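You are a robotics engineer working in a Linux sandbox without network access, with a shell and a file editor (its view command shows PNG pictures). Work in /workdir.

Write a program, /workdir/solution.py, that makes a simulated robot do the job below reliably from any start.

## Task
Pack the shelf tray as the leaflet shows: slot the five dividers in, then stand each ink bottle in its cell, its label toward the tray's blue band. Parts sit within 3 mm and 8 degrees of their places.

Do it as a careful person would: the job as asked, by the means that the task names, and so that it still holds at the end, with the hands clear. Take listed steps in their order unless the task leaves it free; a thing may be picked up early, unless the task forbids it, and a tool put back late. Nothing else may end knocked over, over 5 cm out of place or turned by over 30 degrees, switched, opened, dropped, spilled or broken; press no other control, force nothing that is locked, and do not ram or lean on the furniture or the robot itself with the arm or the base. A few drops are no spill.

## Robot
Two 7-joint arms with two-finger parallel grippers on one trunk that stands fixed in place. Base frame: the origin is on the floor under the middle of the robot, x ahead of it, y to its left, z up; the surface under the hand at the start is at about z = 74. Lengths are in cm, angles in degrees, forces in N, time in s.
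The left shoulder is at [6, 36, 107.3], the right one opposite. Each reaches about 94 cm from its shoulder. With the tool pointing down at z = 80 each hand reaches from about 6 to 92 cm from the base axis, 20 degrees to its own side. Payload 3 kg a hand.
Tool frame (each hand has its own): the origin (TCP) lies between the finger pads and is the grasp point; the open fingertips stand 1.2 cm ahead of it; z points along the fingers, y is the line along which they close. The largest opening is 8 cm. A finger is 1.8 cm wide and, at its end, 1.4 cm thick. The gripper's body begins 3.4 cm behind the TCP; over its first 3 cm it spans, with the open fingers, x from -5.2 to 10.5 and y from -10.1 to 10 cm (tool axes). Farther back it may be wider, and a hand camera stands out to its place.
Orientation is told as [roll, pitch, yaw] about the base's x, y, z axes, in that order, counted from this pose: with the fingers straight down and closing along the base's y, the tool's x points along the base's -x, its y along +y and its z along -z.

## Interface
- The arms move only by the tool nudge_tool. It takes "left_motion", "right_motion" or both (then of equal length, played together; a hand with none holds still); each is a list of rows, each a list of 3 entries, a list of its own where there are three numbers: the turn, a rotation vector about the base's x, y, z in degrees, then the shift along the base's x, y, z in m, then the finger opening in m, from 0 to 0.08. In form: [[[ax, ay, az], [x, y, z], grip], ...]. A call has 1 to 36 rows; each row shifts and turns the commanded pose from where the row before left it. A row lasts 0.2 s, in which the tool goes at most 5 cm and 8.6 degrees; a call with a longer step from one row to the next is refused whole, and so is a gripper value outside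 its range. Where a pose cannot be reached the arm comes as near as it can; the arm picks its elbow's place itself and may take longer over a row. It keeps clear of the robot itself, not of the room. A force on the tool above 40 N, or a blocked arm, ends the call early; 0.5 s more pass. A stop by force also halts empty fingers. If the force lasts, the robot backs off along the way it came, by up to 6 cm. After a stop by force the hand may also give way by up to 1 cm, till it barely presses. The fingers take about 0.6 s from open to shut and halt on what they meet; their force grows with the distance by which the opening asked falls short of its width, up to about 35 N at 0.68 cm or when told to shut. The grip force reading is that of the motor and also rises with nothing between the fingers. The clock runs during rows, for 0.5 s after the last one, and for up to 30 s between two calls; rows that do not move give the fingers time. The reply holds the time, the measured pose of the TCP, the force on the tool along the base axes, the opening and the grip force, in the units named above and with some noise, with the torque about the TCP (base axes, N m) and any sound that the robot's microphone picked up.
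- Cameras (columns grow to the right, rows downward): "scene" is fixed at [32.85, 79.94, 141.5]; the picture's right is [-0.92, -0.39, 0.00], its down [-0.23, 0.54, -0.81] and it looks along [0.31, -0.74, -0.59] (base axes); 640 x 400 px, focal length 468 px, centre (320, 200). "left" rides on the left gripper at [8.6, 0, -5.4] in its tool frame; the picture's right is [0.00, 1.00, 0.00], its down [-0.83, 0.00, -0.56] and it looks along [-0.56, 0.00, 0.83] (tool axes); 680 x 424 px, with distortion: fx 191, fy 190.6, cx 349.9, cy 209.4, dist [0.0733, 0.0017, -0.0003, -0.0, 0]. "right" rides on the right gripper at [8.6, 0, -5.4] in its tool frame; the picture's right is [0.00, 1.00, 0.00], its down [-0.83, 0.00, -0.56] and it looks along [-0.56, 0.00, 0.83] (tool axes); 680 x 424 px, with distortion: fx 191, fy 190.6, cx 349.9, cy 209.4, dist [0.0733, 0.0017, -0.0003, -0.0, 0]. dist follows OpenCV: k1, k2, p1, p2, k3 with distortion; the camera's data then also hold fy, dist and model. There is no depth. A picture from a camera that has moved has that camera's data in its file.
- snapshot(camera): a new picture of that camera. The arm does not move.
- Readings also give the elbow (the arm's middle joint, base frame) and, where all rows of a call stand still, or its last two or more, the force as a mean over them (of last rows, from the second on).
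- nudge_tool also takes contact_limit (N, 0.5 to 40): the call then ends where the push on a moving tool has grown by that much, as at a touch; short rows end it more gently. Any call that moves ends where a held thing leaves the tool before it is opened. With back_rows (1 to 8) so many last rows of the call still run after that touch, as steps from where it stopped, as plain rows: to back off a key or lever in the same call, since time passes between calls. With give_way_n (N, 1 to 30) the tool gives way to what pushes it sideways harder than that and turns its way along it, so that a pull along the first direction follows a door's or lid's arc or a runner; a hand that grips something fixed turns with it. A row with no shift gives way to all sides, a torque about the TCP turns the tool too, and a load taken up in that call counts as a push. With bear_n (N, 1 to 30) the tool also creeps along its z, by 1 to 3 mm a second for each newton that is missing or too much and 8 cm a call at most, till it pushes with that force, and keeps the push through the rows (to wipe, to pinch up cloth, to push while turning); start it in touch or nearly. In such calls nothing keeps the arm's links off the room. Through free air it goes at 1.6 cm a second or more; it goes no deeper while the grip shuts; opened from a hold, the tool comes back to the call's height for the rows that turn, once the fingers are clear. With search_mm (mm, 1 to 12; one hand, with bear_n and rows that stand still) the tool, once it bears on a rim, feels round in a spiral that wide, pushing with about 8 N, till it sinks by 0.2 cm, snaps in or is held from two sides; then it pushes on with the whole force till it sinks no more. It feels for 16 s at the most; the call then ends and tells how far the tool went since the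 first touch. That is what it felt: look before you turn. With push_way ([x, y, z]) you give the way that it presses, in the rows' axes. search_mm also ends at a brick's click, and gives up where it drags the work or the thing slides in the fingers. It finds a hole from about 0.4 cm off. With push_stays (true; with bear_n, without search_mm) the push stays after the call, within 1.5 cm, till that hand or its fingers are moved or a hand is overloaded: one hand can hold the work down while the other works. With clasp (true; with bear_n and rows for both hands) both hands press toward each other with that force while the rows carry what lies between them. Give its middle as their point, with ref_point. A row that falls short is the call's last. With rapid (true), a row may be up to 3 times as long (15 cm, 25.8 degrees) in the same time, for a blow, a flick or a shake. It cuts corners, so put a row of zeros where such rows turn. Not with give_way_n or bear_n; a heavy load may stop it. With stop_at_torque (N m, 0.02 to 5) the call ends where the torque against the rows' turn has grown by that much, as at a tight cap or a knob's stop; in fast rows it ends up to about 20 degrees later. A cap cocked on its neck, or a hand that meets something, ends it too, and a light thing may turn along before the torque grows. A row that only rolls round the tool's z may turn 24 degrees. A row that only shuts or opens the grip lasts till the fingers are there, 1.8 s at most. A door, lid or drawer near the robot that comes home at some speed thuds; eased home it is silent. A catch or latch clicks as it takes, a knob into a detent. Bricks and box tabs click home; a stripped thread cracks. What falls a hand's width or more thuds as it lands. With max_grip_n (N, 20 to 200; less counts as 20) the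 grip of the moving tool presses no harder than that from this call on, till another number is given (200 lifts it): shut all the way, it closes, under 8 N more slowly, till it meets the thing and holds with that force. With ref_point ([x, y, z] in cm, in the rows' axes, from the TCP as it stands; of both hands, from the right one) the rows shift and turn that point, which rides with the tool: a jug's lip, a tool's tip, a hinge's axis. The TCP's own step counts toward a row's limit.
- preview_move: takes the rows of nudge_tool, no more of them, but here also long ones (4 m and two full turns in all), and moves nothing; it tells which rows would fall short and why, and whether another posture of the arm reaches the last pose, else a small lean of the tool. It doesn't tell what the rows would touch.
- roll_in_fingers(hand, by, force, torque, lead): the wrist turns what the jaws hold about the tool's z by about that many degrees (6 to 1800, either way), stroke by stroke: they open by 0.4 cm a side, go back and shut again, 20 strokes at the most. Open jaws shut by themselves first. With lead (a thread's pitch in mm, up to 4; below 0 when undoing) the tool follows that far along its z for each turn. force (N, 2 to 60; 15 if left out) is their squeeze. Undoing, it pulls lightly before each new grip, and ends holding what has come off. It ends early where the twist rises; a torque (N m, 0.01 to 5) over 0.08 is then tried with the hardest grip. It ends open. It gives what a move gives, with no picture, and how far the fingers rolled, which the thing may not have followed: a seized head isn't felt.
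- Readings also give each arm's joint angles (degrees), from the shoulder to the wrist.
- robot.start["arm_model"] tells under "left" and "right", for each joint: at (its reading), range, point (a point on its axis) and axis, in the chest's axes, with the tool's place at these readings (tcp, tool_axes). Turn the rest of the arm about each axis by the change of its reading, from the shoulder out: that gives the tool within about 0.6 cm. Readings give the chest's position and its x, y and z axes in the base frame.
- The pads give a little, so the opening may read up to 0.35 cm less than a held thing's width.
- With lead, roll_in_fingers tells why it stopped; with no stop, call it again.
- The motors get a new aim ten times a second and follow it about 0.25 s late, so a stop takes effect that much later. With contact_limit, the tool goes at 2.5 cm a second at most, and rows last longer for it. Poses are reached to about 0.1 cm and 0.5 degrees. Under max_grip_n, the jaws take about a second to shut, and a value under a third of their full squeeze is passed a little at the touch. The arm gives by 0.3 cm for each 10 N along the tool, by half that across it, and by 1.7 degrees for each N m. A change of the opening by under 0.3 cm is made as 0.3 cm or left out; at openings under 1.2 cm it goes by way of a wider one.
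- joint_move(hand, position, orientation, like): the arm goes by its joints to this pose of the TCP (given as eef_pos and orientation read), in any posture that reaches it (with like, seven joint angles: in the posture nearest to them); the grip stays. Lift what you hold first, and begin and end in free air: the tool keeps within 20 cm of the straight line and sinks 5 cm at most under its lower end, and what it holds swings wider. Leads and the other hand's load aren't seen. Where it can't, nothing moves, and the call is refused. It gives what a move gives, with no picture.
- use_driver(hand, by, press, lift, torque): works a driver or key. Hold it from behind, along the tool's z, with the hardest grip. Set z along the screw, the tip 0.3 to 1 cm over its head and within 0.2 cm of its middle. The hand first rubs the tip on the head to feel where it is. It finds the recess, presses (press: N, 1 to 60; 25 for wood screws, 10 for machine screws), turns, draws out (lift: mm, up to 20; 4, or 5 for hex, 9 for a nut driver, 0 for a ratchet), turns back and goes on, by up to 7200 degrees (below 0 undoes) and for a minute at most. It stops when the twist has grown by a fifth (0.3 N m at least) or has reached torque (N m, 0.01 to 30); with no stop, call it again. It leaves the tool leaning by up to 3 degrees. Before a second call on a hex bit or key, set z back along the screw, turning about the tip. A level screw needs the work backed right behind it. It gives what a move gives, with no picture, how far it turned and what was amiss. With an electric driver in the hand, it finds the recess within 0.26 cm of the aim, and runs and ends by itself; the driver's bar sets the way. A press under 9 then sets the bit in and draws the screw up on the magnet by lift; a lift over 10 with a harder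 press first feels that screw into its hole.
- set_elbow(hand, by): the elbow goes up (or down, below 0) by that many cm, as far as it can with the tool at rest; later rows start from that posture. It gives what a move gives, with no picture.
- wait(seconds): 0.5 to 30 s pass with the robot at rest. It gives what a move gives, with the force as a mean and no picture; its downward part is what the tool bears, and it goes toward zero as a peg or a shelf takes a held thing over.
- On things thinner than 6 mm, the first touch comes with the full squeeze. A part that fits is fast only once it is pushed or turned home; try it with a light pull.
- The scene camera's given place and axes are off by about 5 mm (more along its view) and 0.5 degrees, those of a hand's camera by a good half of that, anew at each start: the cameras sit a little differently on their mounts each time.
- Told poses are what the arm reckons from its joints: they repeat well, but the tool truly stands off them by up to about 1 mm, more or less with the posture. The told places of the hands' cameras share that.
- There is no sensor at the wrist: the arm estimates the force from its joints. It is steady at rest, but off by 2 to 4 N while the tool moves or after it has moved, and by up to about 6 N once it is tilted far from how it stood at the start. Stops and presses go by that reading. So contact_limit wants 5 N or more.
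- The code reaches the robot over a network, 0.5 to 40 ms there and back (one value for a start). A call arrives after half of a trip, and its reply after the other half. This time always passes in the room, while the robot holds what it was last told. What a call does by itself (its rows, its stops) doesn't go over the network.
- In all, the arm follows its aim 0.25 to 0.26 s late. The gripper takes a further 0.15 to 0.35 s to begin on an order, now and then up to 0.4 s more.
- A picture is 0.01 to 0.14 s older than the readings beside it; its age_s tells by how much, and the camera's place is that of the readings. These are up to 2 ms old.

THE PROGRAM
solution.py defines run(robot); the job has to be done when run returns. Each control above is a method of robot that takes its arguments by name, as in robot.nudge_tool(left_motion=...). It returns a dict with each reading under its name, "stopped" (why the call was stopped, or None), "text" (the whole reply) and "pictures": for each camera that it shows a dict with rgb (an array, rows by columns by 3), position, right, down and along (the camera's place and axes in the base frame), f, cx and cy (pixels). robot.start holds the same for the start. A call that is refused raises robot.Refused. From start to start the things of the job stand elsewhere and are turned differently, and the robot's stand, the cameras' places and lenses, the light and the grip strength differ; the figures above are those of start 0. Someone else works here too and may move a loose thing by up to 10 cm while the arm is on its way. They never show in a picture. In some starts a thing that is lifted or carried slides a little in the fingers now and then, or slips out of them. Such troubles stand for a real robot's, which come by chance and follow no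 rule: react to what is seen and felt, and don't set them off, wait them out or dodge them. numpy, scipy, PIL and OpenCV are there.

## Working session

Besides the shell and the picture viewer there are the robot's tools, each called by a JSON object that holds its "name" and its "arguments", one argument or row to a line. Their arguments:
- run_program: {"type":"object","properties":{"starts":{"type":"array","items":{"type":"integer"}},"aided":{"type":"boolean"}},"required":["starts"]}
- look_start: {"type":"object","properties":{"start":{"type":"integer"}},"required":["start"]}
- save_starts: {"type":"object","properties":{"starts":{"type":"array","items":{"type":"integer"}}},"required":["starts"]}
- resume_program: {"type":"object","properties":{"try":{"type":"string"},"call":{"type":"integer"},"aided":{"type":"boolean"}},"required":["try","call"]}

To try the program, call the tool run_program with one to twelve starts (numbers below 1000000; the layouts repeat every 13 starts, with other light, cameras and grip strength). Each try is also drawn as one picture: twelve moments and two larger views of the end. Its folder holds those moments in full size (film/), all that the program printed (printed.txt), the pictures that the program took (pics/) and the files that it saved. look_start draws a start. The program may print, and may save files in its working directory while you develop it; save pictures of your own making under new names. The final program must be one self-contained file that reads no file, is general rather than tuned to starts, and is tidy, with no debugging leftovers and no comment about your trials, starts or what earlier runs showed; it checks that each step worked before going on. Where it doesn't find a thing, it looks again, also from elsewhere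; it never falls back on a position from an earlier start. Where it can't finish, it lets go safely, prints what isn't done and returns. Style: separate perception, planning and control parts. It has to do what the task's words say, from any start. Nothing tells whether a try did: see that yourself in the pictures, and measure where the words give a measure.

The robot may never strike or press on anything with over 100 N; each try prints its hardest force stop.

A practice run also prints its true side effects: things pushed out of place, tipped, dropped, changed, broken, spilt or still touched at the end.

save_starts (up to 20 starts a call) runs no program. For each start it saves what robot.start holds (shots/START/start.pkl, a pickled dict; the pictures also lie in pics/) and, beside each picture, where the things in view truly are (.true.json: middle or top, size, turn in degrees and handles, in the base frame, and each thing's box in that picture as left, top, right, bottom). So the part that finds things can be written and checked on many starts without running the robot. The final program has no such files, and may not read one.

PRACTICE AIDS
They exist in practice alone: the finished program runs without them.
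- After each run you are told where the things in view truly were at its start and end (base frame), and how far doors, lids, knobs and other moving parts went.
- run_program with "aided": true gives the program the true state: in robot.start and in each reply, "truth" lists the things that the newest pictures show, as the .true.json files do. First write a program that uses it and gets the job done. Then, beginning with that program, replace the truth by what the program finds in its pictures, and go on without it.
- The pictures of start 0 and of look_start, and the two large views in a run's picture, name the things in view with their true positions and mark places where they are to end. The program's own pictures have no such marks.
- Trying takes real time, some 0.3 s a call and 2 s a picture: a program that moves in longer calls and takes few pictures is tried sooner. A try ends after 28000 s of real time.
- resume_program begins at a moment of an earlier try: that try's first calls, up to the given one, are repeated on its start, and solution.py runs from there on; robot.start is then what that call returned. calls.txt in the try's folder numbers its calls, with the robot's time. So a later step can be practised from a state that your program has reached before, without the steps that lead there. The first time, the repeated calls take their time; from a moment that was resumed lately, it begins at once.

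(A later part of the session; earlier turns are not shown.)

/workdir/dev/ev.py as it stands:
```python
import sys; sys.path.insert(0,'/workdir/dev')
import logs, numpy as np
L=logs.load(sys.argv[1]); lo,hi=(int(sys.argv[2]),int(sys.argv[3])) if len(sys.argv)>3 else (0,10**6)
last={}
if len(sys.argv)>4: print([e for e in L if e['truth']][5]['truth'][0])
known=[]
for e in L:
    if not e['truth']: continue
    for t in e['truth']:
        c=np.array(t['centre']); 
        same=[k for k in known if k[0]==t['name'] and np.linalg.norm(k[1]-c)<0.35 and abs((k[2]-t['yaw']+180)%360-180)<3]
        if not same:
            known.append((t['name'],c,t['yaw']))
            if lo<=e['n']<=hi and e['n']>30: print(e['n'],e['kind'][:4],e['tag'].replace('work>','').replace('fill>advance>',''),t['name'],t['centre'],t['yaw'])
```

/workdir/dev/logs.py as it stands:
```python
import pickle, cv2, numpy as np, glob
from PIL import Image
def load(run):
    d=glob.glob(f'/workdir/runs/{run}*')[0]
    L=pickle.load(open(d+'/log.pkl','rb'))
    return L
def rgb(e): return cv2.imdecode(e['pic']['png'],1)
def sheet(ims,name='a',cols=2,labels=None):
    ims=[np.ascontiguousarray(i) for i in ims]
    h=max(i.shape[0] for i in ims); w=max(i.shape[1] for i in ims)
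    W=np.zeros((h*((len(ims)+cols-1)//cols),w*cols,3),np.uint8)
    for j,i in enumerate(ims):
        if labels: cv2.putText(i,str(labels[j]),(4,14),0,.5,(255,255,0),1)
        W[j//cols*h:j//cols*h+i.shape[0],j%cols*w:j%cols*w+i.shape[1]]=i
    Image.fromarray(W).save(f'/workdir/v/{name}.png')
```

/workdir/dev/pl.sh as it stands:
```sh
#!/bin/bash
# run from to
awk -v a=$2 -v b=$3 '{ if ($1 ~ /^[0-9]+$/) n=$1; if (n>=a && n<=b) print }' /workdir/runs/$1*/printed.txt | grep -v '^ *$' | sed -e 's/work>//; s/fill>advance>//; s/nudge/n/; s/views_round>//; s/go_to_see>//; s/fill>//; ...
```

```bash
cd /workdir; dev/pl.sh 014_start2 36 112 | grep -v snap | cut -c1-150; python dev/ev.py 014_start2 36 150
```

```text
  36   86.5 n r survey>find_band>fly n19 p[50.65,-2.07,87.69] o[0.2,-20.1,79.7] F[0.2,0.2,-0.2] g8.0 j[24,17,13] 
  38   91.1 n r take>hover_over>use>fly n18 p[60.01,-54.97,100.99] o[-0.3,0.1,-0.2] F[-0.1,-0.2,-0.2] g8.0 j[-5,8,-15] 
  39   94.6 n l take>hover_over>fly n14 p[67.44,39.03,86.39] o[0.1,0.1,-61.1] F[0.5,-1.4,0.1] g3.04 j[-14,28,11] 
  41   96.1 n l take n4 p[67.38,38.91,80.75] o[0.1,0.1,-61.1] F[0.0,-1.7,-1.2] g3.04 j[-13,35,10] 
  42   98.0 n l take n7 p[67.36,38.9,78.39] o[0.1,0.1,-61.1] F[-0.6,-0.7,2.0] g3.04 j[-12,38,9] 
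  43   99.4 n l take n1 p[67.38,38.92,78.4] o[0.1,0.1,-61.0] F[0.4,-0.3,1.6] g0.23 j[-12,38,9] 
DROP long divider at row 13 of 19
  45  105.7 n l pack>carry n1 p[53.41,10.8,86.39] o[-0.3,-0.1,-8.4] F[0.8,-0.1,-2.8] g0.0 j[20,17,8] 
Setback: the long divider slipped out of the fingers.
  46  106.8 n l empty_hand>let_go n1 p[53.39,10.77,86.39] o[-0.3,-0.1,-8.4] F[1.4,-0.3,-1.9] g1.99 j[20,17,8] 
  47  108.4 n l empty_hand>let_go n5 p[53.4,10.75,94.43] o[-0.3,-0.1,-8.4] F[3.0,-0.8,-3.3] g1.99 j[19,8,9] 
  50  112.5 n l locate>search_round>fly n5 p[52.62,10.98,93.53] o[0.4,-20.0,-20.1] F[1.7,-0.5,-2.4] g1.99 j[20,4,7] 
  52  118.3 n l locate>search_round>fly n23 p[57.12,10.74,89.39] o[0.3,0.2,180.0] F[1.3,0.8,-0.7] g1.99 j[-3,21,30] 
  53  119.1 set_e l locate>search_round>fly n0 p[57.11,10.73,89.38] o[0.3,0.2,-180.0] F[1.3,0.7,-0.7] g1.99 j[-3,21,30] 
  55  122.9 n l locate>search_round>fly n13 p[54.01,14.46,89.32] o[0.2,-0.1,-100.0] F[2.4,-1.2,-0.2] g1.99 j[5,13,18] 
  57  128.6 n l locate>search_round>fly n23 p[51.53,7.53,89.36] o[0.1,-0.2,60.1] F[1.9,-1.2,0.9] g1.99 j[34,14,-2] 
  59  148.5 n l pick_up_divider>drag>hover_over>fly n8 p[56.4,17.57,83.57] o[0.2,-0.1,77.9] F[0.9,-2.2,0.3] g0.0 j[30,21,-9] 
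  61  150.2 n l pick_up_divider>drag n5 p[56.45,17.52,76.61] o[0.2,-0.1,77.9] F[0.1,-1.1,-1.1] g0.0 j[28,31,-7] 
  62  152.4 n l pick_up_divider>drag n14 p[56.4,17.53,75.53] o[0.2,-0.1,77.9] F[1.9,-0.4,-0.3] g0.0 j[28,33,-6] row 8 (left hand): the force on the to
  63  153.1 n l pick_up_divider>drag n1 p[56.4,17.52,75.52] o[0.2,-0.1,77.9] F[0.4,0.2,3.9] g0.0 j[28,33,-6] 
  64  155.0 n l pick_up_divider>drag n9 p[58.39,17.11,75.51] o[0.1,-0.1,77.9] F[3.3,-1.1,2.6] g0.0 j[27,35,-7] row 7 (left hand): the force on the too
  65  156.5 n l pick_up_divider>drag n5 p[58.28,17.14,83.26] o[0.0,0.0,77.9] F[0.6,-1.4,-2.3] g0.0 j[30,24,-9] 
  66  159.9 n l locate>search_round>fly n13 p[55.84,15.61,89.33] o[-0.1,0.0,20.2] F[-0.3,0.4,-0.6] g0.0 j[24,14,-1] 
  68  165.9 n l locate>search_round>fly n25 p[62.99,18.13,89.28] o[-0.1,0.0,-160.0] F[-0.6,-0.5,-1.1] g0.0 j[-8,25,27] 
  69  167.3 set_e l locate>search_round>fly n0 p[62.99,18.11,89.3] o[-0.1,0.0,-159.9] F[-0.8,-1.3,-1.1] g0.0 j[16,22,1] 
  71  170.9 n l locate>search_round>fly n13 p[58.78,20.54,89.25] o[0.2,0.1,-80.1] F[1.0,-1.1,-2.7] g0.0 j[29,16,-13] 
  73  175.1 n l locate>search_round>use>fly n16 p[60.02,55.03,101.04] o[-0.2,0.1,0.0] F[2.8,-1.5,-3.5] g0.0 j[11,9,-31] 
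  74  175.9 set_e l locate>search_round>use>fly n0 p[60.02,55.02,101.03] o[-0.2,0.1,0.0] F[2.8,-1.6,-3.4] g0.0 j[11,9,-31] 
  75  180.2 n r locate>search_round>fly n18 p[59.95,13.27,89.27] o[-0.1,0.1,100.0] F[-0.9,1.4,-0.3] g8.0 j[30,45,17] 
  77  199.9 n r pick_up_divider>take>hover_over>fly n15 p[69.15,14.91,83.67] o[-0.4,20.0,167.8] F[-1.3,0.5,-0.2] g4.6 j[32,62,16] 
  79  201.5 n r pick_up_divider>take n4 p[69.14,14.8,78.04] o[-0.4,20.0,167.8] F[-0.1,-0.1,0.6] g4.6 j[33,68,14] 
  80  205.7 n r pick_up_divider>take n18 p[69.21,14.79,75.43] o[-0.3,20.0,167.8] F[-1.2,-1.0,0.4] g4.6 j[34,72,14] row 18 (right hand): the force on t
  81  206.4 n r pick_up_divider>take n1 p[69.22,14.8,75.43] o[-0.3,20.0,167.8] F[-1.1,-0.8,2.0] g4.6 j[34,72,14] 
  82  208.0 n r pick_up_divider>take n1 p[69.23,14.8,75.41] o[0.0,20.0,167.9] F[-0.8,0.5,2.0] g3.49 j[34,72,14] 
  83  216.8 n r pick_up_divider>hand_over>carry n34 p[44.95,12.19,85.18] o[43.2,-0.4,-1.1] F[0.2,1.0,-1.9] g3.49 j[4,40,52] 
  84  219.3 n l pick_up_divider>hand_over>fly n9 p[66.62,36.04,94.46] o[-45.0,-15.1,-15.1] F[-1.5,-2.4,-1.5] g4.0 j[0,26,-14] 
  85  222.8 n l pick_up_divider>hand_over n15 p[66.58,11.94,94.42] o[-45.0,-15.1,-15.1] F[-0.5,-1.9,0.2] g4.0 j[16,25,-4] 
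  86  225.5 n l pick_up_divider>hand_over n11 p[66.59,8.74,91.42] o[-45.1,-15.1,-15.1] F[1.8,-1.5,0.3] g4.0 j[18,29,-2] 
  87  226.8 n l pick_up_divider>hand_over n1 p[66.59,8.74,91.42] o[-45.1,-15.0,-15.0] F[1.8,-1.5,0.6] g0.23 j[18,29,-2] 
  88  227.8 n r pick_up_divider>hand_over n1 p[44.96,12.21,85.19] o[43.2,-0.4,-1.1] F[-0.2,1.3,-1.4] g4.79 j[4,40,52] 
  89  232.3 n r pick_up_divider>hand_over n20 p[44.92,-14.91,88.48] o[43.2,-0.4,-1.1] F[-0.2,1.6,-2.6] g4.79 j[-29,5,49] 
  90  235.6 n r pick_up_divider>hand_over>use>fly n13 p[59.93,-55.03,100.94] o[0.3,0.0,-0.1] F[-0.9,0.7,-0.1] g4.79 j[-49,9,30] 
  91  236.4 set_e r pick_up_divider>hand_over>use>fly n0 p[59.94,-55.0,100.96] o[0.3,0.0,-0.1] F[-0.7,0.9,-0.4] g4.79 j[-49,9,30] 
  92  244.6 n l pick_up_divider>set_aside>stand>carry n36 p[34.75,-15.51,81.96] o[-0.1,0.0,135.1] F[0.1,0.0,-0.2] g0.23 j[43,31,17] 
  93  246.1 n l pick_up_divider>set_aside>stand>carry n5 p[34.02,-16.03,79.37] o[0.1,-0.1,135.2] F[0.0,-1.2,-2.1] g0.23 j[45,34,16] 
  95  247.4 n l pick_up_divider>set_aside>stand>line_up n3 p[34.02,-16.03,79.38] o[0.1,-0.1,135.2] F[0.0,-1.3,-2.1] g0.23 j[45,34,16] 
  96  250.2 n l pick_up_divider>set_aside>stand n19 p[34.02,-16.05,77.73] o[0.1,-0.1,135.2] F[4.1,0.8,-0.6] g0.23 j[45,37,16] row 12 (left hand): the 
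  97  251.0 n l pick_up_divider>set_aside>stand n1 p[34.02,-16.05,77.72] o[0.1,-0.1,135.2] F[4.0,0.9,-0.5] g0.23 j[45,37,16] 
  98  252.1 n l pick_up_divider>set_aside>stand>let_go n1 p[34.04,-16.05,77.6] o[0.1,-0.1,135.2] F[3.0,-1.4,-1.0] g2.02 j[45,37,16] 
  99  253.6 n l pick_up_divider>set_aside>stand>let_go n5 p[33.98,-16.0,85.64] o[0.1,-0.1,135.2] F[1.6,-1.6,-2.0] g2.02 j[41,27,21] 
 100  256.8 n l locate>search_round>fly n12 p[40.87,-23.94,90.06] o[-0.3,-20.0,179.7] F[0.5,0.8,0.2] g2.02 j[43,45,17] 
 102  262.5 n l locate>search_round>fly n23 p[38.45,-22.66,89.28] o[0.0,0.3,-20.1] F[1.0,-0.7,-2.9] g2.02 j[79,35,-21] 
 104  266.3 n l locate>search_round>fly n13 p[42.62,-20.22,89.28] o[-0.1,0.0,-99.9] F[0.6,-0.9,-1.3] g2.02 j[63,33,-7] 
 106  272.6 n l locate>search_round>use>fly n24 p[60.02,55.07,101.04] o[-0.1,0.3,-0.1] F[0.2,-0.9,-0.5] g2.02 j[27,12,-48] 
 107  273.4 set_e l locate>search_round>use>fly n0 p[60.03,55.03,101.03] o[0.0,0.3,-0.1] F[0.5,-0.9,-0.8] g2.02 j[27,12,-48] 
 108  277.1 n r locate>search_round>fly n15 p[42.58,-27.74,89.25] o[0.0,0.1,99.9] F[-0.4,0.4,0.1] g4.79 j[-26,-12,42] 
 109  277.9 set_e r locate>search_round>fly n0 p[42.59,-27.74,89.25] o[0.1,0.0,99.9] F[-0.4,0.5,0.3] g4.79 j[-26,-12,42] 
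 111  299.5 n r take>hover_over>fly n8 p[42.63,-27.75,105.99] o[0.1,0.0,99.9] F[-0.3,0.2,-0.3] g2.98 j[-20,-35,30] 
 112  303.0 joint r take>hover_over>fly n0 p[60.03,-21.93,106.04] o[-0.1,0.1,0.0] F[-0.8,0.6,0.5] g2.98 j[11,2,3] 
Setback: there is no way for the right hand.
45 nudg pack>carry long divider [56.4, 17.5, 74.1] -12.0
64 nudg pick_up_divider>drag long divider [58.1, 17.1, 74.1] -12.0
83 nudg pick_up_divider>hand_over>carry long divider [56.0, 10.1, 87.2] 165.0
92 nudg pick_up_divider>set_aside>stand>carry long divider [42.8, -23.5, 80.1] -45.0
93 nudg pick_up_divider>set_aside>stand>carry long divider [42.0, -24.0, 77.5] -45.0
96 nudg pick_up_divider>set_aside>stand long divider [42.0, -24.0, 75.8] -45.0
110 snap locate>search_round>look divider holder [61.3, 35.6, 75.1] -61.0
```

```bash
cd /workdir; dev/pl.sh 014_start1 36 415 | grep -v snap | grep -v 'search_round' | grep -v inspect | sed 's/pick_up_divider/pud/; s/ j\[[^]]*\]//' | cut -c1-130 | head -150; python dev/ev.py 014_start1 36 450
```

```text
  37   79.2 n l take>hover_over>fly n7 p[72.54,26.65,86.39] o[-0.1,0.0,-113.5] F[-0.3,-1.5,-1.1] g2.96 
  39   80.8 n l take n4 p[72.48,26.56,80.84] o[-0.1,0.0,-113.4] F[0.9,-0.9,1.2] g2.96 
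  40   82.7 n l take n7 p[72.51,26.63,78.43] o[-0.1,0.0,-113.4] F[0.4,-1.6,0.6] g2.96 
  41   83.8 n l take n1 p[72.52,26.62,78.43] o[0.0,0.0,-113.3] F[1.1,-1.9,0.6] g0.22 
DROP long divider at row 18 of 26
  43   91.2 n l pack>carry n1 p[69.57,9.46,86.43] o[0.0,0.1,1.0] F[-1.7,-1.9,-0.5] g0.0 
Setback: the long divider slipped out of the fingers.
  44   92.2 n l empty_hand>let_go n1 p[69.57,9.46,86.43] o[0.0,0.1,1.0] F[-1.7,-2.0,-0.5] g2.0 
  45   93.8 n l empty_hand>let_go n5 p[69.53,9.47,94.4] o[0.0,0.1,1.0] F[0.1,-0.1,-1.0] g2.0 
  57  138.3 n r pud>take>hover_over>use>fly n22 p[59.94,-55.07,101.01] o[0.0,0.0,0.0] F[0.5,0.3,-2.8] g8.0 
  58  142.0 n l pud>take>hover_over>fly n15 p[65.61,14.9,85.62] o[-7.8,-8.4,-19.7] F[1.5,-0.1,0.5] g4.6 
  60  143.6 n l pud>take n4 p[65.66,15.01,80.03] o[-7.8,-8.4,-20.2] F[-0.4,-1.1,1.0] g4.6 
  61  147.2 n l pud>take n18 p[65.62,15.04,77.83] o[-7.8,-8.3,-20.2] F[-0.4,0.3,0.5] g4.6 row 15 (left hand): the force on the too
  62  147.9 n l pud>take n1 p[65.62,15.04,77.82] o[-7.7,-8.4,-20.2] F[-0.6,0.1,2.3] g4.59 
  63  149.5 n l pud>take n1 p[65.64,14.95,77.71] o[-7.8,-8.3,-20.1] F[-0.6,-0.4,0.4] g0.0 
Setback: the fingers did not get the long divider.
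  64  150.6 n l empty_hand>let_go n1 p[65.64,14.95,77.71] o[-7.8,-8.3,-20.1] F[-0.5,-0.4,0.1] g1.5 
  65  152.1 n l empty_hand>let_go n5 p[65.61,14.95,85.63] o[-7.8,-8.3,-20.1] F[-0.7,-1.9,-0.5] g1.5 
  77  192.6 n l pud>take>hover_over>fly n15 p[71.82,16.95,84.29] o[-16.2,3.0,-10.3] F[1.3,-2.0,0.9] g3.0 
  79  194.1 n l pud>take n4 p[71.82,16.87,78.76] o[-16.2,2.9,-10.3] F[-0.1,-2.3,1.2] g3.0 
  80  196.0 n l pud>take n7 p[71.87,16.88,76.42] o[-16.2,2.9,-10.2] F[1.1,-2.3,2.7] g3.02 
  81  197.1 n l pud>take n1 p[71.98,16.6,77.15] o[-17.1,2.8,-10.4] F[-3.3,-7.6,13.4] g0.97 
  82  201.8 n l pud>stand>carry n20 p[41.87,8.28,78.58] o[0.5,0.1,-44.8] F[-0.5,-0.3,0.0] g0.22 
  84  203.1 n l pud>stand>line_up n3 p[42.01,7.98,79.39] o[0.5,0.1,-44.8] F[0.2,-1.3,-0.7] g0.22 
  85  206.1 n l pud>stand n19 p[41.99,7.97,77.7] o[0.6,0.2,-44.8] F[-0.4,-0.7,2.9] g0.22 row 12 (left hand): the force on the tool
  86  206.8 n l pud>stand n1 p[41.98,7.97,77.7] o[0.5,0.2,-44.8] F[0.2,-0.3,0.9] g0.22 
  87  207.9 n l pud>stand>let_go n1 p[42.0,7.99,77.58] o[0.5,0.2,-44.8] F[0.0,-1.0,0.7] g2.02 
  88  209.4 n l pud>stand>let_go n5 p[41.98,8.06,85.68] o[0.5,0.2,-44.8] F[-0.1,-2.7,0.7] g2.02 
  97  245.0 n l take>hover_over>fly n13 p[41.72,8.07,85.56] o[-0.1,0.1,-45.1] F[-0.6,-0.6,0.4] g3.02 
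  99  246.5 n l take n4 p[41.65,7.98,79.93] o[-0.1,0.1,-45.0] F[0.5,-0.9,0.4] g3.02 
 100  248.4 n l take n7 p[41.68,8.05,77.57] o[-0.1,0.1,-45.0] F[-0.5,0.7,0.1] g3.02 
 101  249.6 n l take n1 p[41.68,8.05,77.57] o[-0.1,0.1,-45.5] F[-0.8,-0.6,0.7] g0.23 
 103  253.9 n l pack>carry n18 p[68.03,4.36,83.39] o[0.2,-0.2,8.6] F[-1.5,-0.5,-0.3] g0.23 
 105  255.2 n l pack>line_up n3 p[67.97,4.54,83.38] o[0.2,-0.2,8.6] F[-1.1,-2.0,0.2] g0.23 
 106  258.3 n l pack>lower n13 p[68.0,4.55,78.0] o[-0.1,0.2,8.6] F[1.4,-0.3,1.0] g0.23 
 107  259.4 n l pack>let_go n1 p[67.98,4.54,77.99] o[0.2,-0.2,8.6] F[1.4,-0.9,-0.2] g2.04 
 108  261.1 n l pack>let_go n6 p[67.42,8.02,86.0] o[-0.1,0.0,8.6] F[-0.1,-1.1,-2.2] g2.04 
 112  266.8 n l take>hover_over>fly n10 p[64.75,38.13,86.38] o[-0.3,0.3,-23.5] F[-0.3,-1.2,-0.9] g3.04 
Setback: the short divider is not where it was.
 125  310.8 n l take>hover_over>fly n13 p[61.64,34.71,86.38] o[-0.1,-0.3,-23.7] F[-1.5,0.5,0.5] g3.04 
 127  312.2 n l take n4 p[61.69,34.86,80.76] o[-0.1,-0.3,-22.4] F[-0.8,-1.1,0.8] g3.04 
 128  314.2 n l take n7 p[61.69,34.93,78.37] o[0.1,0.1,-22.3] F[-0.1,-1.2,0.0] g3.04 
 129  315.3 n l take n1 p[61.69,34.93,78.37] o[0.1,0.1,-22.3] F[-0.1,-1.2,0.2] g0.23 
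 131  319.9 n l pack>carry n20 p[75.42,7.71,83.4] o[0.1,-0.2,-81.4] F[0.0,0.0,-1.5] g0.23 
 133  321.6 n l pack>check_hold n3 p[75.43,7.74,84.91] o[-0.1,0.2,-81.4] F[-1.2,-1.2,-1.0] g0.23 
 135  324.1 n l pack>line_up n6 p[75.37,7.91,83.55] o[-0.1,-2.4,-81.5] F[-1.4,0.0,-1.3] g0.23 
 136  326.6 n l pack>lower n13 p[75.42,7.87,79.77] o[-0.1,-2.4,-81.4] F[-0.6,1.2,1.3] g0.23 row 10 (left hand): the force on the t
 137  328.0 n l pack>lower n6 p[75.44,7.88,79.68] o[0.0,-2.6,-81.6] F[0.8,-0.5,0.9] g0.23 row 4 (left hand): the force on the tool
 138  329.5 n l pack n5 p[75.35,7.91,83.5] o[-0.2,-2.2,-81.6] F[0.0,0.3,-0.5] g0.23 
 140  331.8 n l pack>line_up n6 p[75.15,7.83,83.48] o[0.1,-0.9,-81.7] F[0.5,-1.3,-0.8] g0.23 
 141  334.4 n l pack>lower n13 p[75.19,7.79,79.74] o[0.2,-1.1,-81.8] F[-0.1,-0.3,0.4] g0.23 row 10 (left hand): the force on the t
 142  335.8 n l pack>lower n6 p[75.23,7.77,79.69] o[0.1,-1.3,-81.5] F[0.1,-0.8,1.7] g0.23 row 4 (left hand): the force on the tool
 143  337.3 n l pack n5 p[75.19,7.81,83.42] o[-0.2,-0.9,-81.5] F[-1.6,-1.4,0.7] g0.23 
 145  338.9 n l pack>line_up n3 p[75.29,7.56,83.43] o[0.0,-0.2,-81.5] F[-1.1,-1.9,-1.0] g0.23 
 146  341.4 n l pack>lower n13 p[75.35,7.51,79.72] o[0.0,-0.2,-81.5] F[-0.2,-0.4,1.8] g0.23 row 10 (left hand): the force on the t
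 147  342.8 n l pack>lower n6 p[75.35,7.52,79.68] o[-0.1,-0.4,-81.7] F[-1.4,-1.1,2.0] g0.23 row 4 (left hand): the force on the to
 148  344.3 n l pack n5 p[75.35,7.48,83.35] o[-0.2,0.0,-81.7] F[-1.8,-2.1,-0.8] g0.23 
 150  345.6 n l pack>line_up n3 p[75.05,7.81,83.38] o[-0.2,0.0,-81.7] F[-0.4,-0.1,0.2] g0.23 
 151  348.2 n l pack>lower n13 p[75.09,7.82,79.72] o[0.2,0.3,-81.7] F[-1.2,-0.8,0.9] g0.23 row 10 (left hand): the force on the to
 152  349.6 n l pack>lower n6 p[75.06,7.73,79.64] o[0.0,-0.2,-81.7] F[-0.2,-0.9,2.0] g0.23 row 4 (left hand): the force on the too
 153  351.1 n l pack n5 p[74.96,7.81,83.31] o[0.0,-0.1,-81.7] F[0.4,-0.8,0.0] g0.23 
 155  352.8 n l pack>line_up n3 p[74.79,7.28,83.44] o[0.1,1.4,-82.1] F[-0.3,-1.2,0.4] g0.23 
 156  355.5 n l pack>lower n13 p[74.94,7.27,79.7] o[0.1,1.4,-82.1] F[0.0,-1.0,1.7] g0.23 row 10 (left hand): the force on the tool
 157  356.8 n l pack>lower n6 p[74.88,7.19,79.68] o[-0.3,0.9,-82.2] F[-1.5,-1.8,2.0] g0.23 row 4 (left hand): the force on the too
 158  358.3 n l pack n5 p[74.83,7.24,83.29] o[-0.2,1.0,-82.1] F[-1.3,-2.1,-1.7] g0.23 
 160  360.1 n l pack>line_up n3 p[74.91,7.64,83.4] o[0.3,1.9,-82.5] F[0.7,-2.7,-2.7] g0.23 
 161  362.6 n l pack>lower n13 p[74.98,7.6,79.7] o[0.3,1.8,-82.6] F[-0.5,-1.4,1.0] g0.23 row 10 (left hand): the force on the tool
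 162  364.0 n l pack>lower n6 p[74.97,7.51,79.64] o[-0.1,1.1,-82.3] F[-1.6,0.5,2.1] g0.23 row 4 (left hand): the force on the tool
 163  365.5 n l pack n5 p[74.84,7.61,83.31] o[-0.3,1.5,-82.3] F[0.3,-0.2,-2.1] g0.23 
Setback: the short divider did not go in.
 164  368.8 n l empty_hand>set_aside>stand>carry n12 p[47.91,6.27,79.41] o[0.0,1.5,-90.0] F[0.5,-1.3,0.0] g0.23 
 166  370.6 n l empty_hand>set_aside>stand>line_up n3 p[47.94,6.28,79.42] o[0.1,2.2,-90.0] F[0.4,-1.8,0.0] g0.23 
 167  373.5 n l empty_hand>set_aside>stand n19 p[47.99,6.16,77.56] o[0.1,2.2,-90.0] F[-1.2,-2.4,1.3] g0.23 row 12 (left hand): the
 168  374.2 n l empty_hand>set_aside>stand n1 p[47.99,6.17,77.56] o[0.1,2.2,-90.0] F[-1.2,-2.5,1.5] g0.23 
 169  375.3 n l empty_hand>set_aside>stand>let_go n1 p[47.99,6.17,77.56] o[0.1,2.2,-90.0] F[-1.2,-2.3,1.2] g2.04 
 170  376.8 n l empty_hand>set_aside>stand>let_go n5 p[47.97,6.19,85.49] o[0.0,2.2,-90.0] F[-0.7,-0.6,0.4] g2.04 
 182  421.1 n l take>hover_over>fly n12 p[47.97,5.32,85.59] o[0.0,-0.2,-90.4] F[-0.2,-0.4,0.0] g3.04 
 184  422.7 n l take n4 p[48.0,5.31,80.03] o[0.0,-0.2,-90.4] F[0.0,0.0,-0.4] g3.04 
 185  424.6 n l take n7 p[48.0,5.23,77.59] o[0.0,-0.2,-90.4] F[1.3,-0.7,0.6] g3.04 
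 186  425.7 n l take n1 p[48.0,5.22,77.6] o[0.0,-0.2,-90.4] F[1.3,-0.7,0.7] g0.22 
DROP short divider at row 1 of 15
 188  429.6 n l pack>carry n1 p[51.06,6.1,84.92] o[0.0,-0.2,-90.4] F[-0.3,-0.1,-1.9] g0.0 
Setback: the short divider slipped out of the fingers.
 189  430.7 n l empty_hand>let_go n1 p[51.06,6.1,84.91] o[0.0,-0.2,-90.4] F[-0.2,-0.1,-2.0] g2.0 
 190  432.3 n l empty_hand>let_go n5 p[51.03,6.09,92.92] o[0.0,-0.2,-90.4] F[0.2,-2.1,0.1] g2.0 
 202  476.8 n l take>hover_over>fly n9 p[59.4,29.85,86.41] o[0.0,0.1,-23.4] F[-0.1,-2.7,-0.5] g3.0 
 204  478.3 n l take n4 p[59.4,29.85,80.81] o[0.1,0.1,-22.5] F[-0.6,-1.8,0.7] g3.0 
 205  480.2 n l take n7 p[59.41,29.85,78.43] o[0.1,0.1,-22.5] F[-1.3,-1.0,0.1] g3.0 
 206  481.3 n l take n1 p[59.42,29.86,78.43] o[0.1,0.1,-22.4] F[-1.0,-0.5,0.0] g0.22 
 208  486.0 n l pack>carry n20 p[74.84,7.19,83.38] o[-0.2,-0.2,-82.0] F[-2.3,0.7,-0.8] g0.22 
 210  487.3 n l pack>line_up n3 p[74.85,7.21,83.36] o[-0.2,-0.1,-82.4] F[-1.7,0.2,-1.5] g0.22 
 211  489.8 n l pack>lower n13 p[74.86,7.22,79.77] o[-0.2,-0.1,-82.4] F[-1.1,-0.5,0.3] g0.22 row 10 (left hand): the force on the 
 212  491.1 n l pack>lower n6 p[74.91,7.25,79.74] o[0.1,-0.5,-82.3] F[-0.6,-1.2,0.9] g0.22 row 4 (left hand): the force on the too
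 213  492.7 n l pack n5 p[74.86,7.22,83.32] o[-0.1,0.0,-82.3] F[-0.8,0.2,-1.4] g0.22 
 215  494.0 n l pack>line_up n3 p[74.72,7.14,83.41] o[0.0,0.7,-82.8] F[-0.5,-0.4,0.0] g0.22 
 216  496.6 n l pack>lower n13 p[74.76,7.12,79.78] o[0.0,0.4,-82.8] F[0.7,-0.3,1.8] g0.22 row 10 (left hand): the force on the too
 217  497.9 n l pack>lower n6 p[74.78,7.09,79.75] o[0.3,-0.2,-82.9] F[-1.3,-1.0,2.3] g0.22 row 4 (left hand): the force on the too
 218  499.4 n l pack n5 p[74.69,7.17,83.31] o[0.0,0.3,-82.4] F[-2.2,-1.1,-1.8] g0.22 
 220  501.1 n l pack>line_up n3 p[74.78,6.9,83.32] o[-0.2,0.7,-82.9] F[-1.9,0.3,-2.0] g0.22 
 221  503.6 n l pack>lower n13 p[74.84,6.83,79.78] o[-0.2,0.7,-82.9] F[-2.2,1.0,0.4] g0.22 row 10 (left hand): the force on the to
 222  505.0 n l pack>lower n6 p[74.88,6.88,79.74] o[-0.1,0.1,-83.0] F[-1.8,0.0,3.7] g0.22 row 4 (left hand): the force on the tool
 223  506.5 n l pack n5 p[74.82,6.87,83.32] o[-0.3,0.5,-83.0] F[-0.1,-3.2,0.3] g0.22 
 225  508.7 n l pack>line_up n6 p[74.43,7.11,83.27] o[0.2,0.7,-83.0] F[-1.7,-2.7,0.4] g0.22 
 226  511.1 n l pack>lower n13 p[74.53,7.11,79.77] o[0.2,0.7,-83.0] F[-0.7,-0.2,1.9] g0.22 row 9 (left hand): the force on the too
 227  512.5 n l pack>lower n6 p[74.56,7.14,79.72] o[0.1,-0.2,-82.7] F[-1.1,-0.8,3.0] g0.22 row 4 (left hand): the force on the too
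 228  514.0 n l pack n5 p[74.44,7.11,83.25] o[-0.2,0.3,-82.7] F[-0.2,-0.9,-0.2] g0.22 
 230  515.8 n l pack>check_hold n3 p[74.46,7.11,84.74] o[-0.2,0.2,-82.7] F[-0.9,-1.8,-1.9] g0.22 
 232  518.7 n l pack>line_up n7 p[74.18,6.14,83.09] o[0.0,-0.7,-83.6] F[0.3,-3.2,2.1] g0.22 
 233  521.1 n l pack>lower n13 p[74.24,6.15,79.76] o[0.0,-0.6,-83.6] F[-2.0,-1.8,0.9] g0.22 row 9 (left hand): the force on the to
 234  522.5 n l pack>lower n7 p[74.28,6.15,79.73] o[0.3,-1.1,-83.7] F[-0.8,0.0,1.1] g0.22 row 5 (left hand): the force on the tool
 235  524.0 n l pack n5 p[74.21,6.13,82.97] o[0.1,-0.7,-83.7] F[-1.5,-1.5,-0.6] g0.22 
 237  525.9 n l pack>check_hold n3 p[74.22,6.11,84.51] o[0.1,-0.7,-83.7] F[-0.1,-1.5,-2.2] g0.22 
 239  528.5 n l pack>line_up n6 p[74.13,7.05,83.29] o[-0.2,0.7,-83.7] F[-1.6,-0.5,0.9] g0.22 
 240  531.0 n l pack>lower n13 p[74.14,7.04,79.78] o[-0.2,0.7,-83.7] F[-0.5,0.2,0.1] g0.22 row 10 (left hand): the force on the to
 241  532.3 n l pack>lower n6 p[74.21,7.0,79.75] o[-0.2,0.7,-83.7] F[-0.3,-1.1,1.6] g0.22 row 4 (left hand): the force on the tool
 242  533.8 n l pack n5 p[74.13,7.02,83.3] o[-0.2,0.7,-83.7] F[-0.3,-0.9,-2.0] g0.22 
Setback: the short divider did not go in.
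 243  537.8 n l empty_hand>set_aside>stand>carry n15 p[49.73,14.05,79.31] o[0.0,0.8,0.0] F[0.9,-2.2,-1.6] g0.22 
 245  539.7 n l empty_hand>set_aside>stand>line_up n3 p[49.8,13.98,79.34] o[0.0,0.8,0.5] F[-0.7,-0.1,-0.7] g0.22 
 246  542.5 n l empty_hand>set_aside>stand n19 p[49.86,14.01,77.65] o[0.0,0.8,0.5] F[0.8,-1.1,0.2] g0.22 row 12 (left hand): the f
 247  543.3 n l empty_hand>set_aside>stand n1 p[49.86,14.0,77.65] o[0.0,0.8,0.5] F[0.8,-1.1,0.4] g0.22 
 248  544.6 n l empty_hand>set_aside>stand>let_go n1 p[49.87,14.01,77.53] o[0.0,0.8,0.5] F[0.9,-0.6,0.9] g2.02 
 249  546.1 n l empty_hand>set_aside>stand>let_go n5 p[49.77,14.02,85.57] o[0.0,0.8,0.5] F[-1.4,-0.9,-2.1] g2.02 
 262  588.6 n r pud>take>hover_over>fly n15 p[56.99,11.86,83.48] o[-0.3,0.2,179.6] F[2.2,-0.5,0.7] g4.6 
 263  589.5 set_e r pud>take>hover_over>fly n0 p[56.99,11.88,83.52] o[-0.3,0.2,179.6] F[1.4,-1.0,-0.8] g4.6 
 265  591.0 n r pud>take n4 p[56.97,11.86,77.9] o[-0.3,0.2,179.7] F[-0.1,-1.2,1.2] g4.6 
 266  595.1 n r pud>take n18 p[57.04,11.85,75.23] o[-0.2,0.2,179.7] F[0.6,-1.0,0.9] g4.6 row 18 (right hand): the force on the too
 267  595.8 n r pud>take n1 p[57.04,11.85,75.23] o[-0.2,0.2,179.6] F[0.1,-1.1,2.4] g4.6 
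 268  597.4 n r pud>take n1 p[57.06,11.87,75.23] o[-0.1,0.2,179.6] F[0.5,-1.4,3.5] g3.48 
 269  604.2 n r pud>hand_over>carry n29 p[59.59,-0.11,83.71] o[30.0,-14.8,15.2] F[-0.6,0.4,-1.5] g3.48 
 270  607.4 n l pud>hand_over>fly n13 p[67.03,31.92,88.36] o[-57.1,-4.5,-1.9] F[-0.7,-0.8,0.6] g4.02 
 271  610.8 n l pud>hand_over n14 p[66.98,7.93,88.35] o[-57.1,-4.5,-1.9] F[-0.5,-3.1,-1.0] g4.02 
 272  613.5 n l pud>hand_over n11 p[67.05,4.16,85.92] o[-57.1,-4.5,-1.9] F[0.1,-2.1,0.0] g4.02 
 273  614.6 n l pud>hand_over n1 p[67.06,4.17,85.93] o[-57.1,-4.5,-1.9] F[0.1,-2.1,0.2] g0.26 
 274  615.7 n r pud>hand_over n1 p[59.57,-0.11,83.72] o[30.0,-14.8,14.7] F[0.8,2.1,-1.6] g4.78 
 275  620.2 n r pud>hand_over n20 p[59.23,-26.62,87.48] o[30.0,-14.8,14.7] F[2.4,0.8,-0.1] g4.78 
 276  623.4 n r pud>hand_over>use>fly n12 p[59.95,-55.04,101.03] o[0.1,-0.1,0.2] F[2.2,-0.5,-1.0] g4.78 
 277  627.0 n l pud>set_aside>stand>carry n13 p[58.7,13.97,79.4] o[0.1,20.1,0.2] F[-2.7,-2.4,-1.3] g0.26 
 279  628.3 n l pud>set_aside>stand>line_up n3 p[58.7,13.97,79.41] o[0.1,20.1,0.2] F[-2.8,-2.4,-1.3] g0.26 
 280  631.1 n l pud>set_aside>stand n19 p[58.67,13.98,77.73] o[0.1,20.1,0.2] F[-0.5,-1.2,0.0] g0.26 row 11 (left hand): the force 
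 281  631.8 n l pud>set_aside>stand n1 p[58.66,13.98,77.73] o[0.1,20.1,0.2] F[-0.4,-1.3,0.1] g0.26 
 282  632.7 n l pud>set_aside>stand>let_go n1 p[58.67,13.98,77.62] o[0.1,20.1,0.2] F[0.0,-0.1,0.1] g1.96 
 283  634.2 n l pud>set_aside>stand>let_go n5 p[58.7,13.94,85.67] o[0.1,20.1,0.2] F[0.2,-1.2,-1.7] g1.96 
 284  637.0 n l refind_tray>fly n10 p[61.22,5.79,90.07] o[0.0,0.3,-20.1] F[-1.0,-1.7,-1.4] g1.96 
 295  674.9 n l take>hover_over>fly n13 p[51.73,13.89,85.67] o[-0.1,0.0,0.0] F[-3.0,-0.9,-0.5] g2.96 
 297  676.4 n l take n4 p[51.69,13.88,80.0] o[0.0,0.0,0.0] F[-0.3,-1.0,0.5] g2.96 
 298  678.3 n l take n7 p[51.7,13.85,77.62] o[0.0,0.0,-0.5] F[-1.5,1.4,1.6] g2.96 
 299  679.4 n l take n1 p[51.7,13.85,77.64] o[0.0,0.0,-0.5] F[-1.3,1.2,1.6] g0.22 
 301  683.7 n l pack>carry n18 p[74.16,6.42,83.37] o[0.0,-0.2,-80.7] F[-0.4,-0.8,-1.8] g0.22 
 303  685.0 n l pack>line_up n3 p[74.17,6.46,83.37] o[0.0,-0.2,-81.7] F[-1.0,-1.2,-2.0] g0.22 
43 nudg pack>carry long divider [70.4, 13.2, 77.3] -20.0
63 nudg pick_up_divider>take long divider [71.3, 14.9, 77.0] -15.0
64 nudg empty_hand>let_go long divider [71.6, 15.4, 75.9] -11.0
82 nudg pick_up_divider>stand>carry long divider [41.9, 8.2, 76.7] -45.0
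82 nudg pick_up_divider>stand>carry short divider [66.7, 38.8, 76.6] -22.0
82 nudg pick_up_divider>stand>carry short divider [64.6, 33.7, 76.6] -22.0
82 nudg pick_up_divider>stand>carry short divider [62.5, 28.6, 76.6] -22.0
82 nudg pick_up_divider>stand>carry short divider [60.4, 23.5, 76.6] -22.0
84 nudg pick_up_divider>stand>line_up long divider [42.0, 7.9, 77.5] -45.0
85 nudg pick_up_divider>stand long divider [42.0, 7.9, 75.8] -45.0
103 nudg pack>carry long divider [68.3, 4.4, 81.6] 9.0
106 nudg pack>lower long divider [68.3, 4.6, 76.2] 9.0
131 nudg pack>carry short divider [75.9, 4.6, 81.5] -81.0
133 nudg pack>check_hold short divider [75.9, 4.7, 82.9] -81.0
136 nudg pack>lower short divider [75.9, 4.7, 77.9] -81.0
140 nudg pack>line_up short divider [75.6, 4.7, 81.7] -82.0
147 nudg pack>lower short divider [75.8, 4.3, 78.0] -82.0
151 nudg pack>lower long divider [68.1, 4.3, 76.2] 8.0
151 nudg pack>lower short divider [75.5, 4.7, 77.9] -82.0
155 nudg pack>line_up short divider [75.2, 4.2, 81.7] -82.0
156 nudg pack>lower shelf tray [67.8, 4.2, 76.0] -172.0
156 nudg pack>lower short divider [75.4, 4.1, 77.9] -82.0
157 nudg pack>lower long divider [67.7, 4.1, 76.2] 8.0
164 nudg empty_hand>set_aside>stand>carry short divider [47.9, 3.1, 77.7] -90.0
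167 nudg empty_hand>set_aside>stand short divider [48.0, 3.0, 75.8] -90.0
208 nudg pack>carry short divider [75.3, 3.9, 81.5] -82.0
216 nudg pack>lower short divider [75.2, 3.8, 77.9] -83.0
218 nudg pack shelf tray [67.5, 4.0, 76.0] -173.0
225 nudg pack>line_up short divider [74.9, 3.8, 81.4] -83.0
226 nudg pack>lower long divider [67.4, 3.8, 76.2] 7.0
230 nudg pack>check_hold short divider [74.9, 3.8, 83.0] -83.0
232 nudg pack>line_up short divider [74.6, 2.8, 81.3] -84.0
233 nudg pack>lower shelf tray [66.9, 3.8, 76.0] -173.0
233 nudg pack>lower long divider [66.9, 3.8, 76.2] 7.0
233 nudg pack>lower short divider [74.6, 2.8, 78.0] -84.0
237 nudg pack>check_hold short divider [74.6, 2.8, 82.8] -84.0
239 nudg pack>line_up short divider [74.5, 3.7, 81.5] -84.0
240 nudg pack>lower short divider [74.5, 3.7, 78.0] -84.0
243 nudg empty_hand>set_aside>stand>carry short divider [53.0, 14.0, 77.5] 0.0
246 nudg empty_hand>set_aside>stand short divider [53.2, 14.0, 75.8] 0.0
248 nudg empty_hand>set_aside>stand>let_go short divider [53.2, 13.6, 75.8] 0.0
249 nudg empty_hand>set_aside>stand>let_go short divider [53.2, 11.9, 74.1] 0.0
266 nudg pick_up_divider>take shelf tray [67.1, 3.2, 76.0] -171.0
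266 nudg pick_up_divider>take long divider [67.1, 3.1, 76.2] 9.0
269 nudg pick_up_divider>hand_over>carry short divider [63.3, 1.4, 83.8] -165.0
277 nudg pick_up_divider>set_aside>stand>carry short divider [54.0, 14.0, 77.5] -180.0
280 nudg pick_up_divider>set_aside>stand short divider [53.9, 14.0, 75.8] -180.0
301 nudg pack>carry short divider [74.5, 4.2, 81.5] 99.0
304 nudg pack>lower short divider [74.5, 4.2, 76.2] 98.0
314 nudg pack>carry short divider [69.6, 2.2, 81.6] -82.0
317 nudg pack>lower short divider [69.7, 2.2, 78.0] -82.0
327 nudg pack>lower short divider [69.8, 1.8, 78.0] -82.0
329 nudg pack short divider [69.7, 1.8, 81.5] -82.0
332 nudg pack>lower short divider [69.3, 2.0, 79.8] -82.0
333 nudg pack short divider [69.3, 2.0, 81.5] -82.0
336 nudg pack>lower shelf tray [66.7, 2.8, 76.0] -172.0
336 nudg pack>lower long divider [66.8, 2.8, 76.2] 8.0
336 nudg pack>lower short divider [74.2, 3.8, 76.2] 98.0
336 nudg pack>lower short divider [69.4, 1.7, 78.0] -82.0
344 nudg empty_hand>set_aside>stand>carry short divider [55.3, 14.0, 77.7] 0.0
346 nudg empty_hand>set_aside>stand>check_hold short divider [55.3, 14.0, 79.2] 0.0
349 nudg empty_hand>set_aside>stand short divider [55.3, 14.0, 75.9] 0.0
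372 nudg pack>carry short divider [69.2, 3.0, 81.5] -82.0
375 nudg pack>lower short divider [69.1, 3.1, 76.2] -82.0
385 nudg pack>carry short divider [64.3, 2.3, 81.5] -83.0
388 nudg pack>lower short divider [64.2, 2.3, 76.3] -82.0
400 nudg pack>carry short divider [59.2, 1.6, 81.6] -83.0
403 nudg pack>lower short divider [59.3, 1.6, 76.2] -82.0
```

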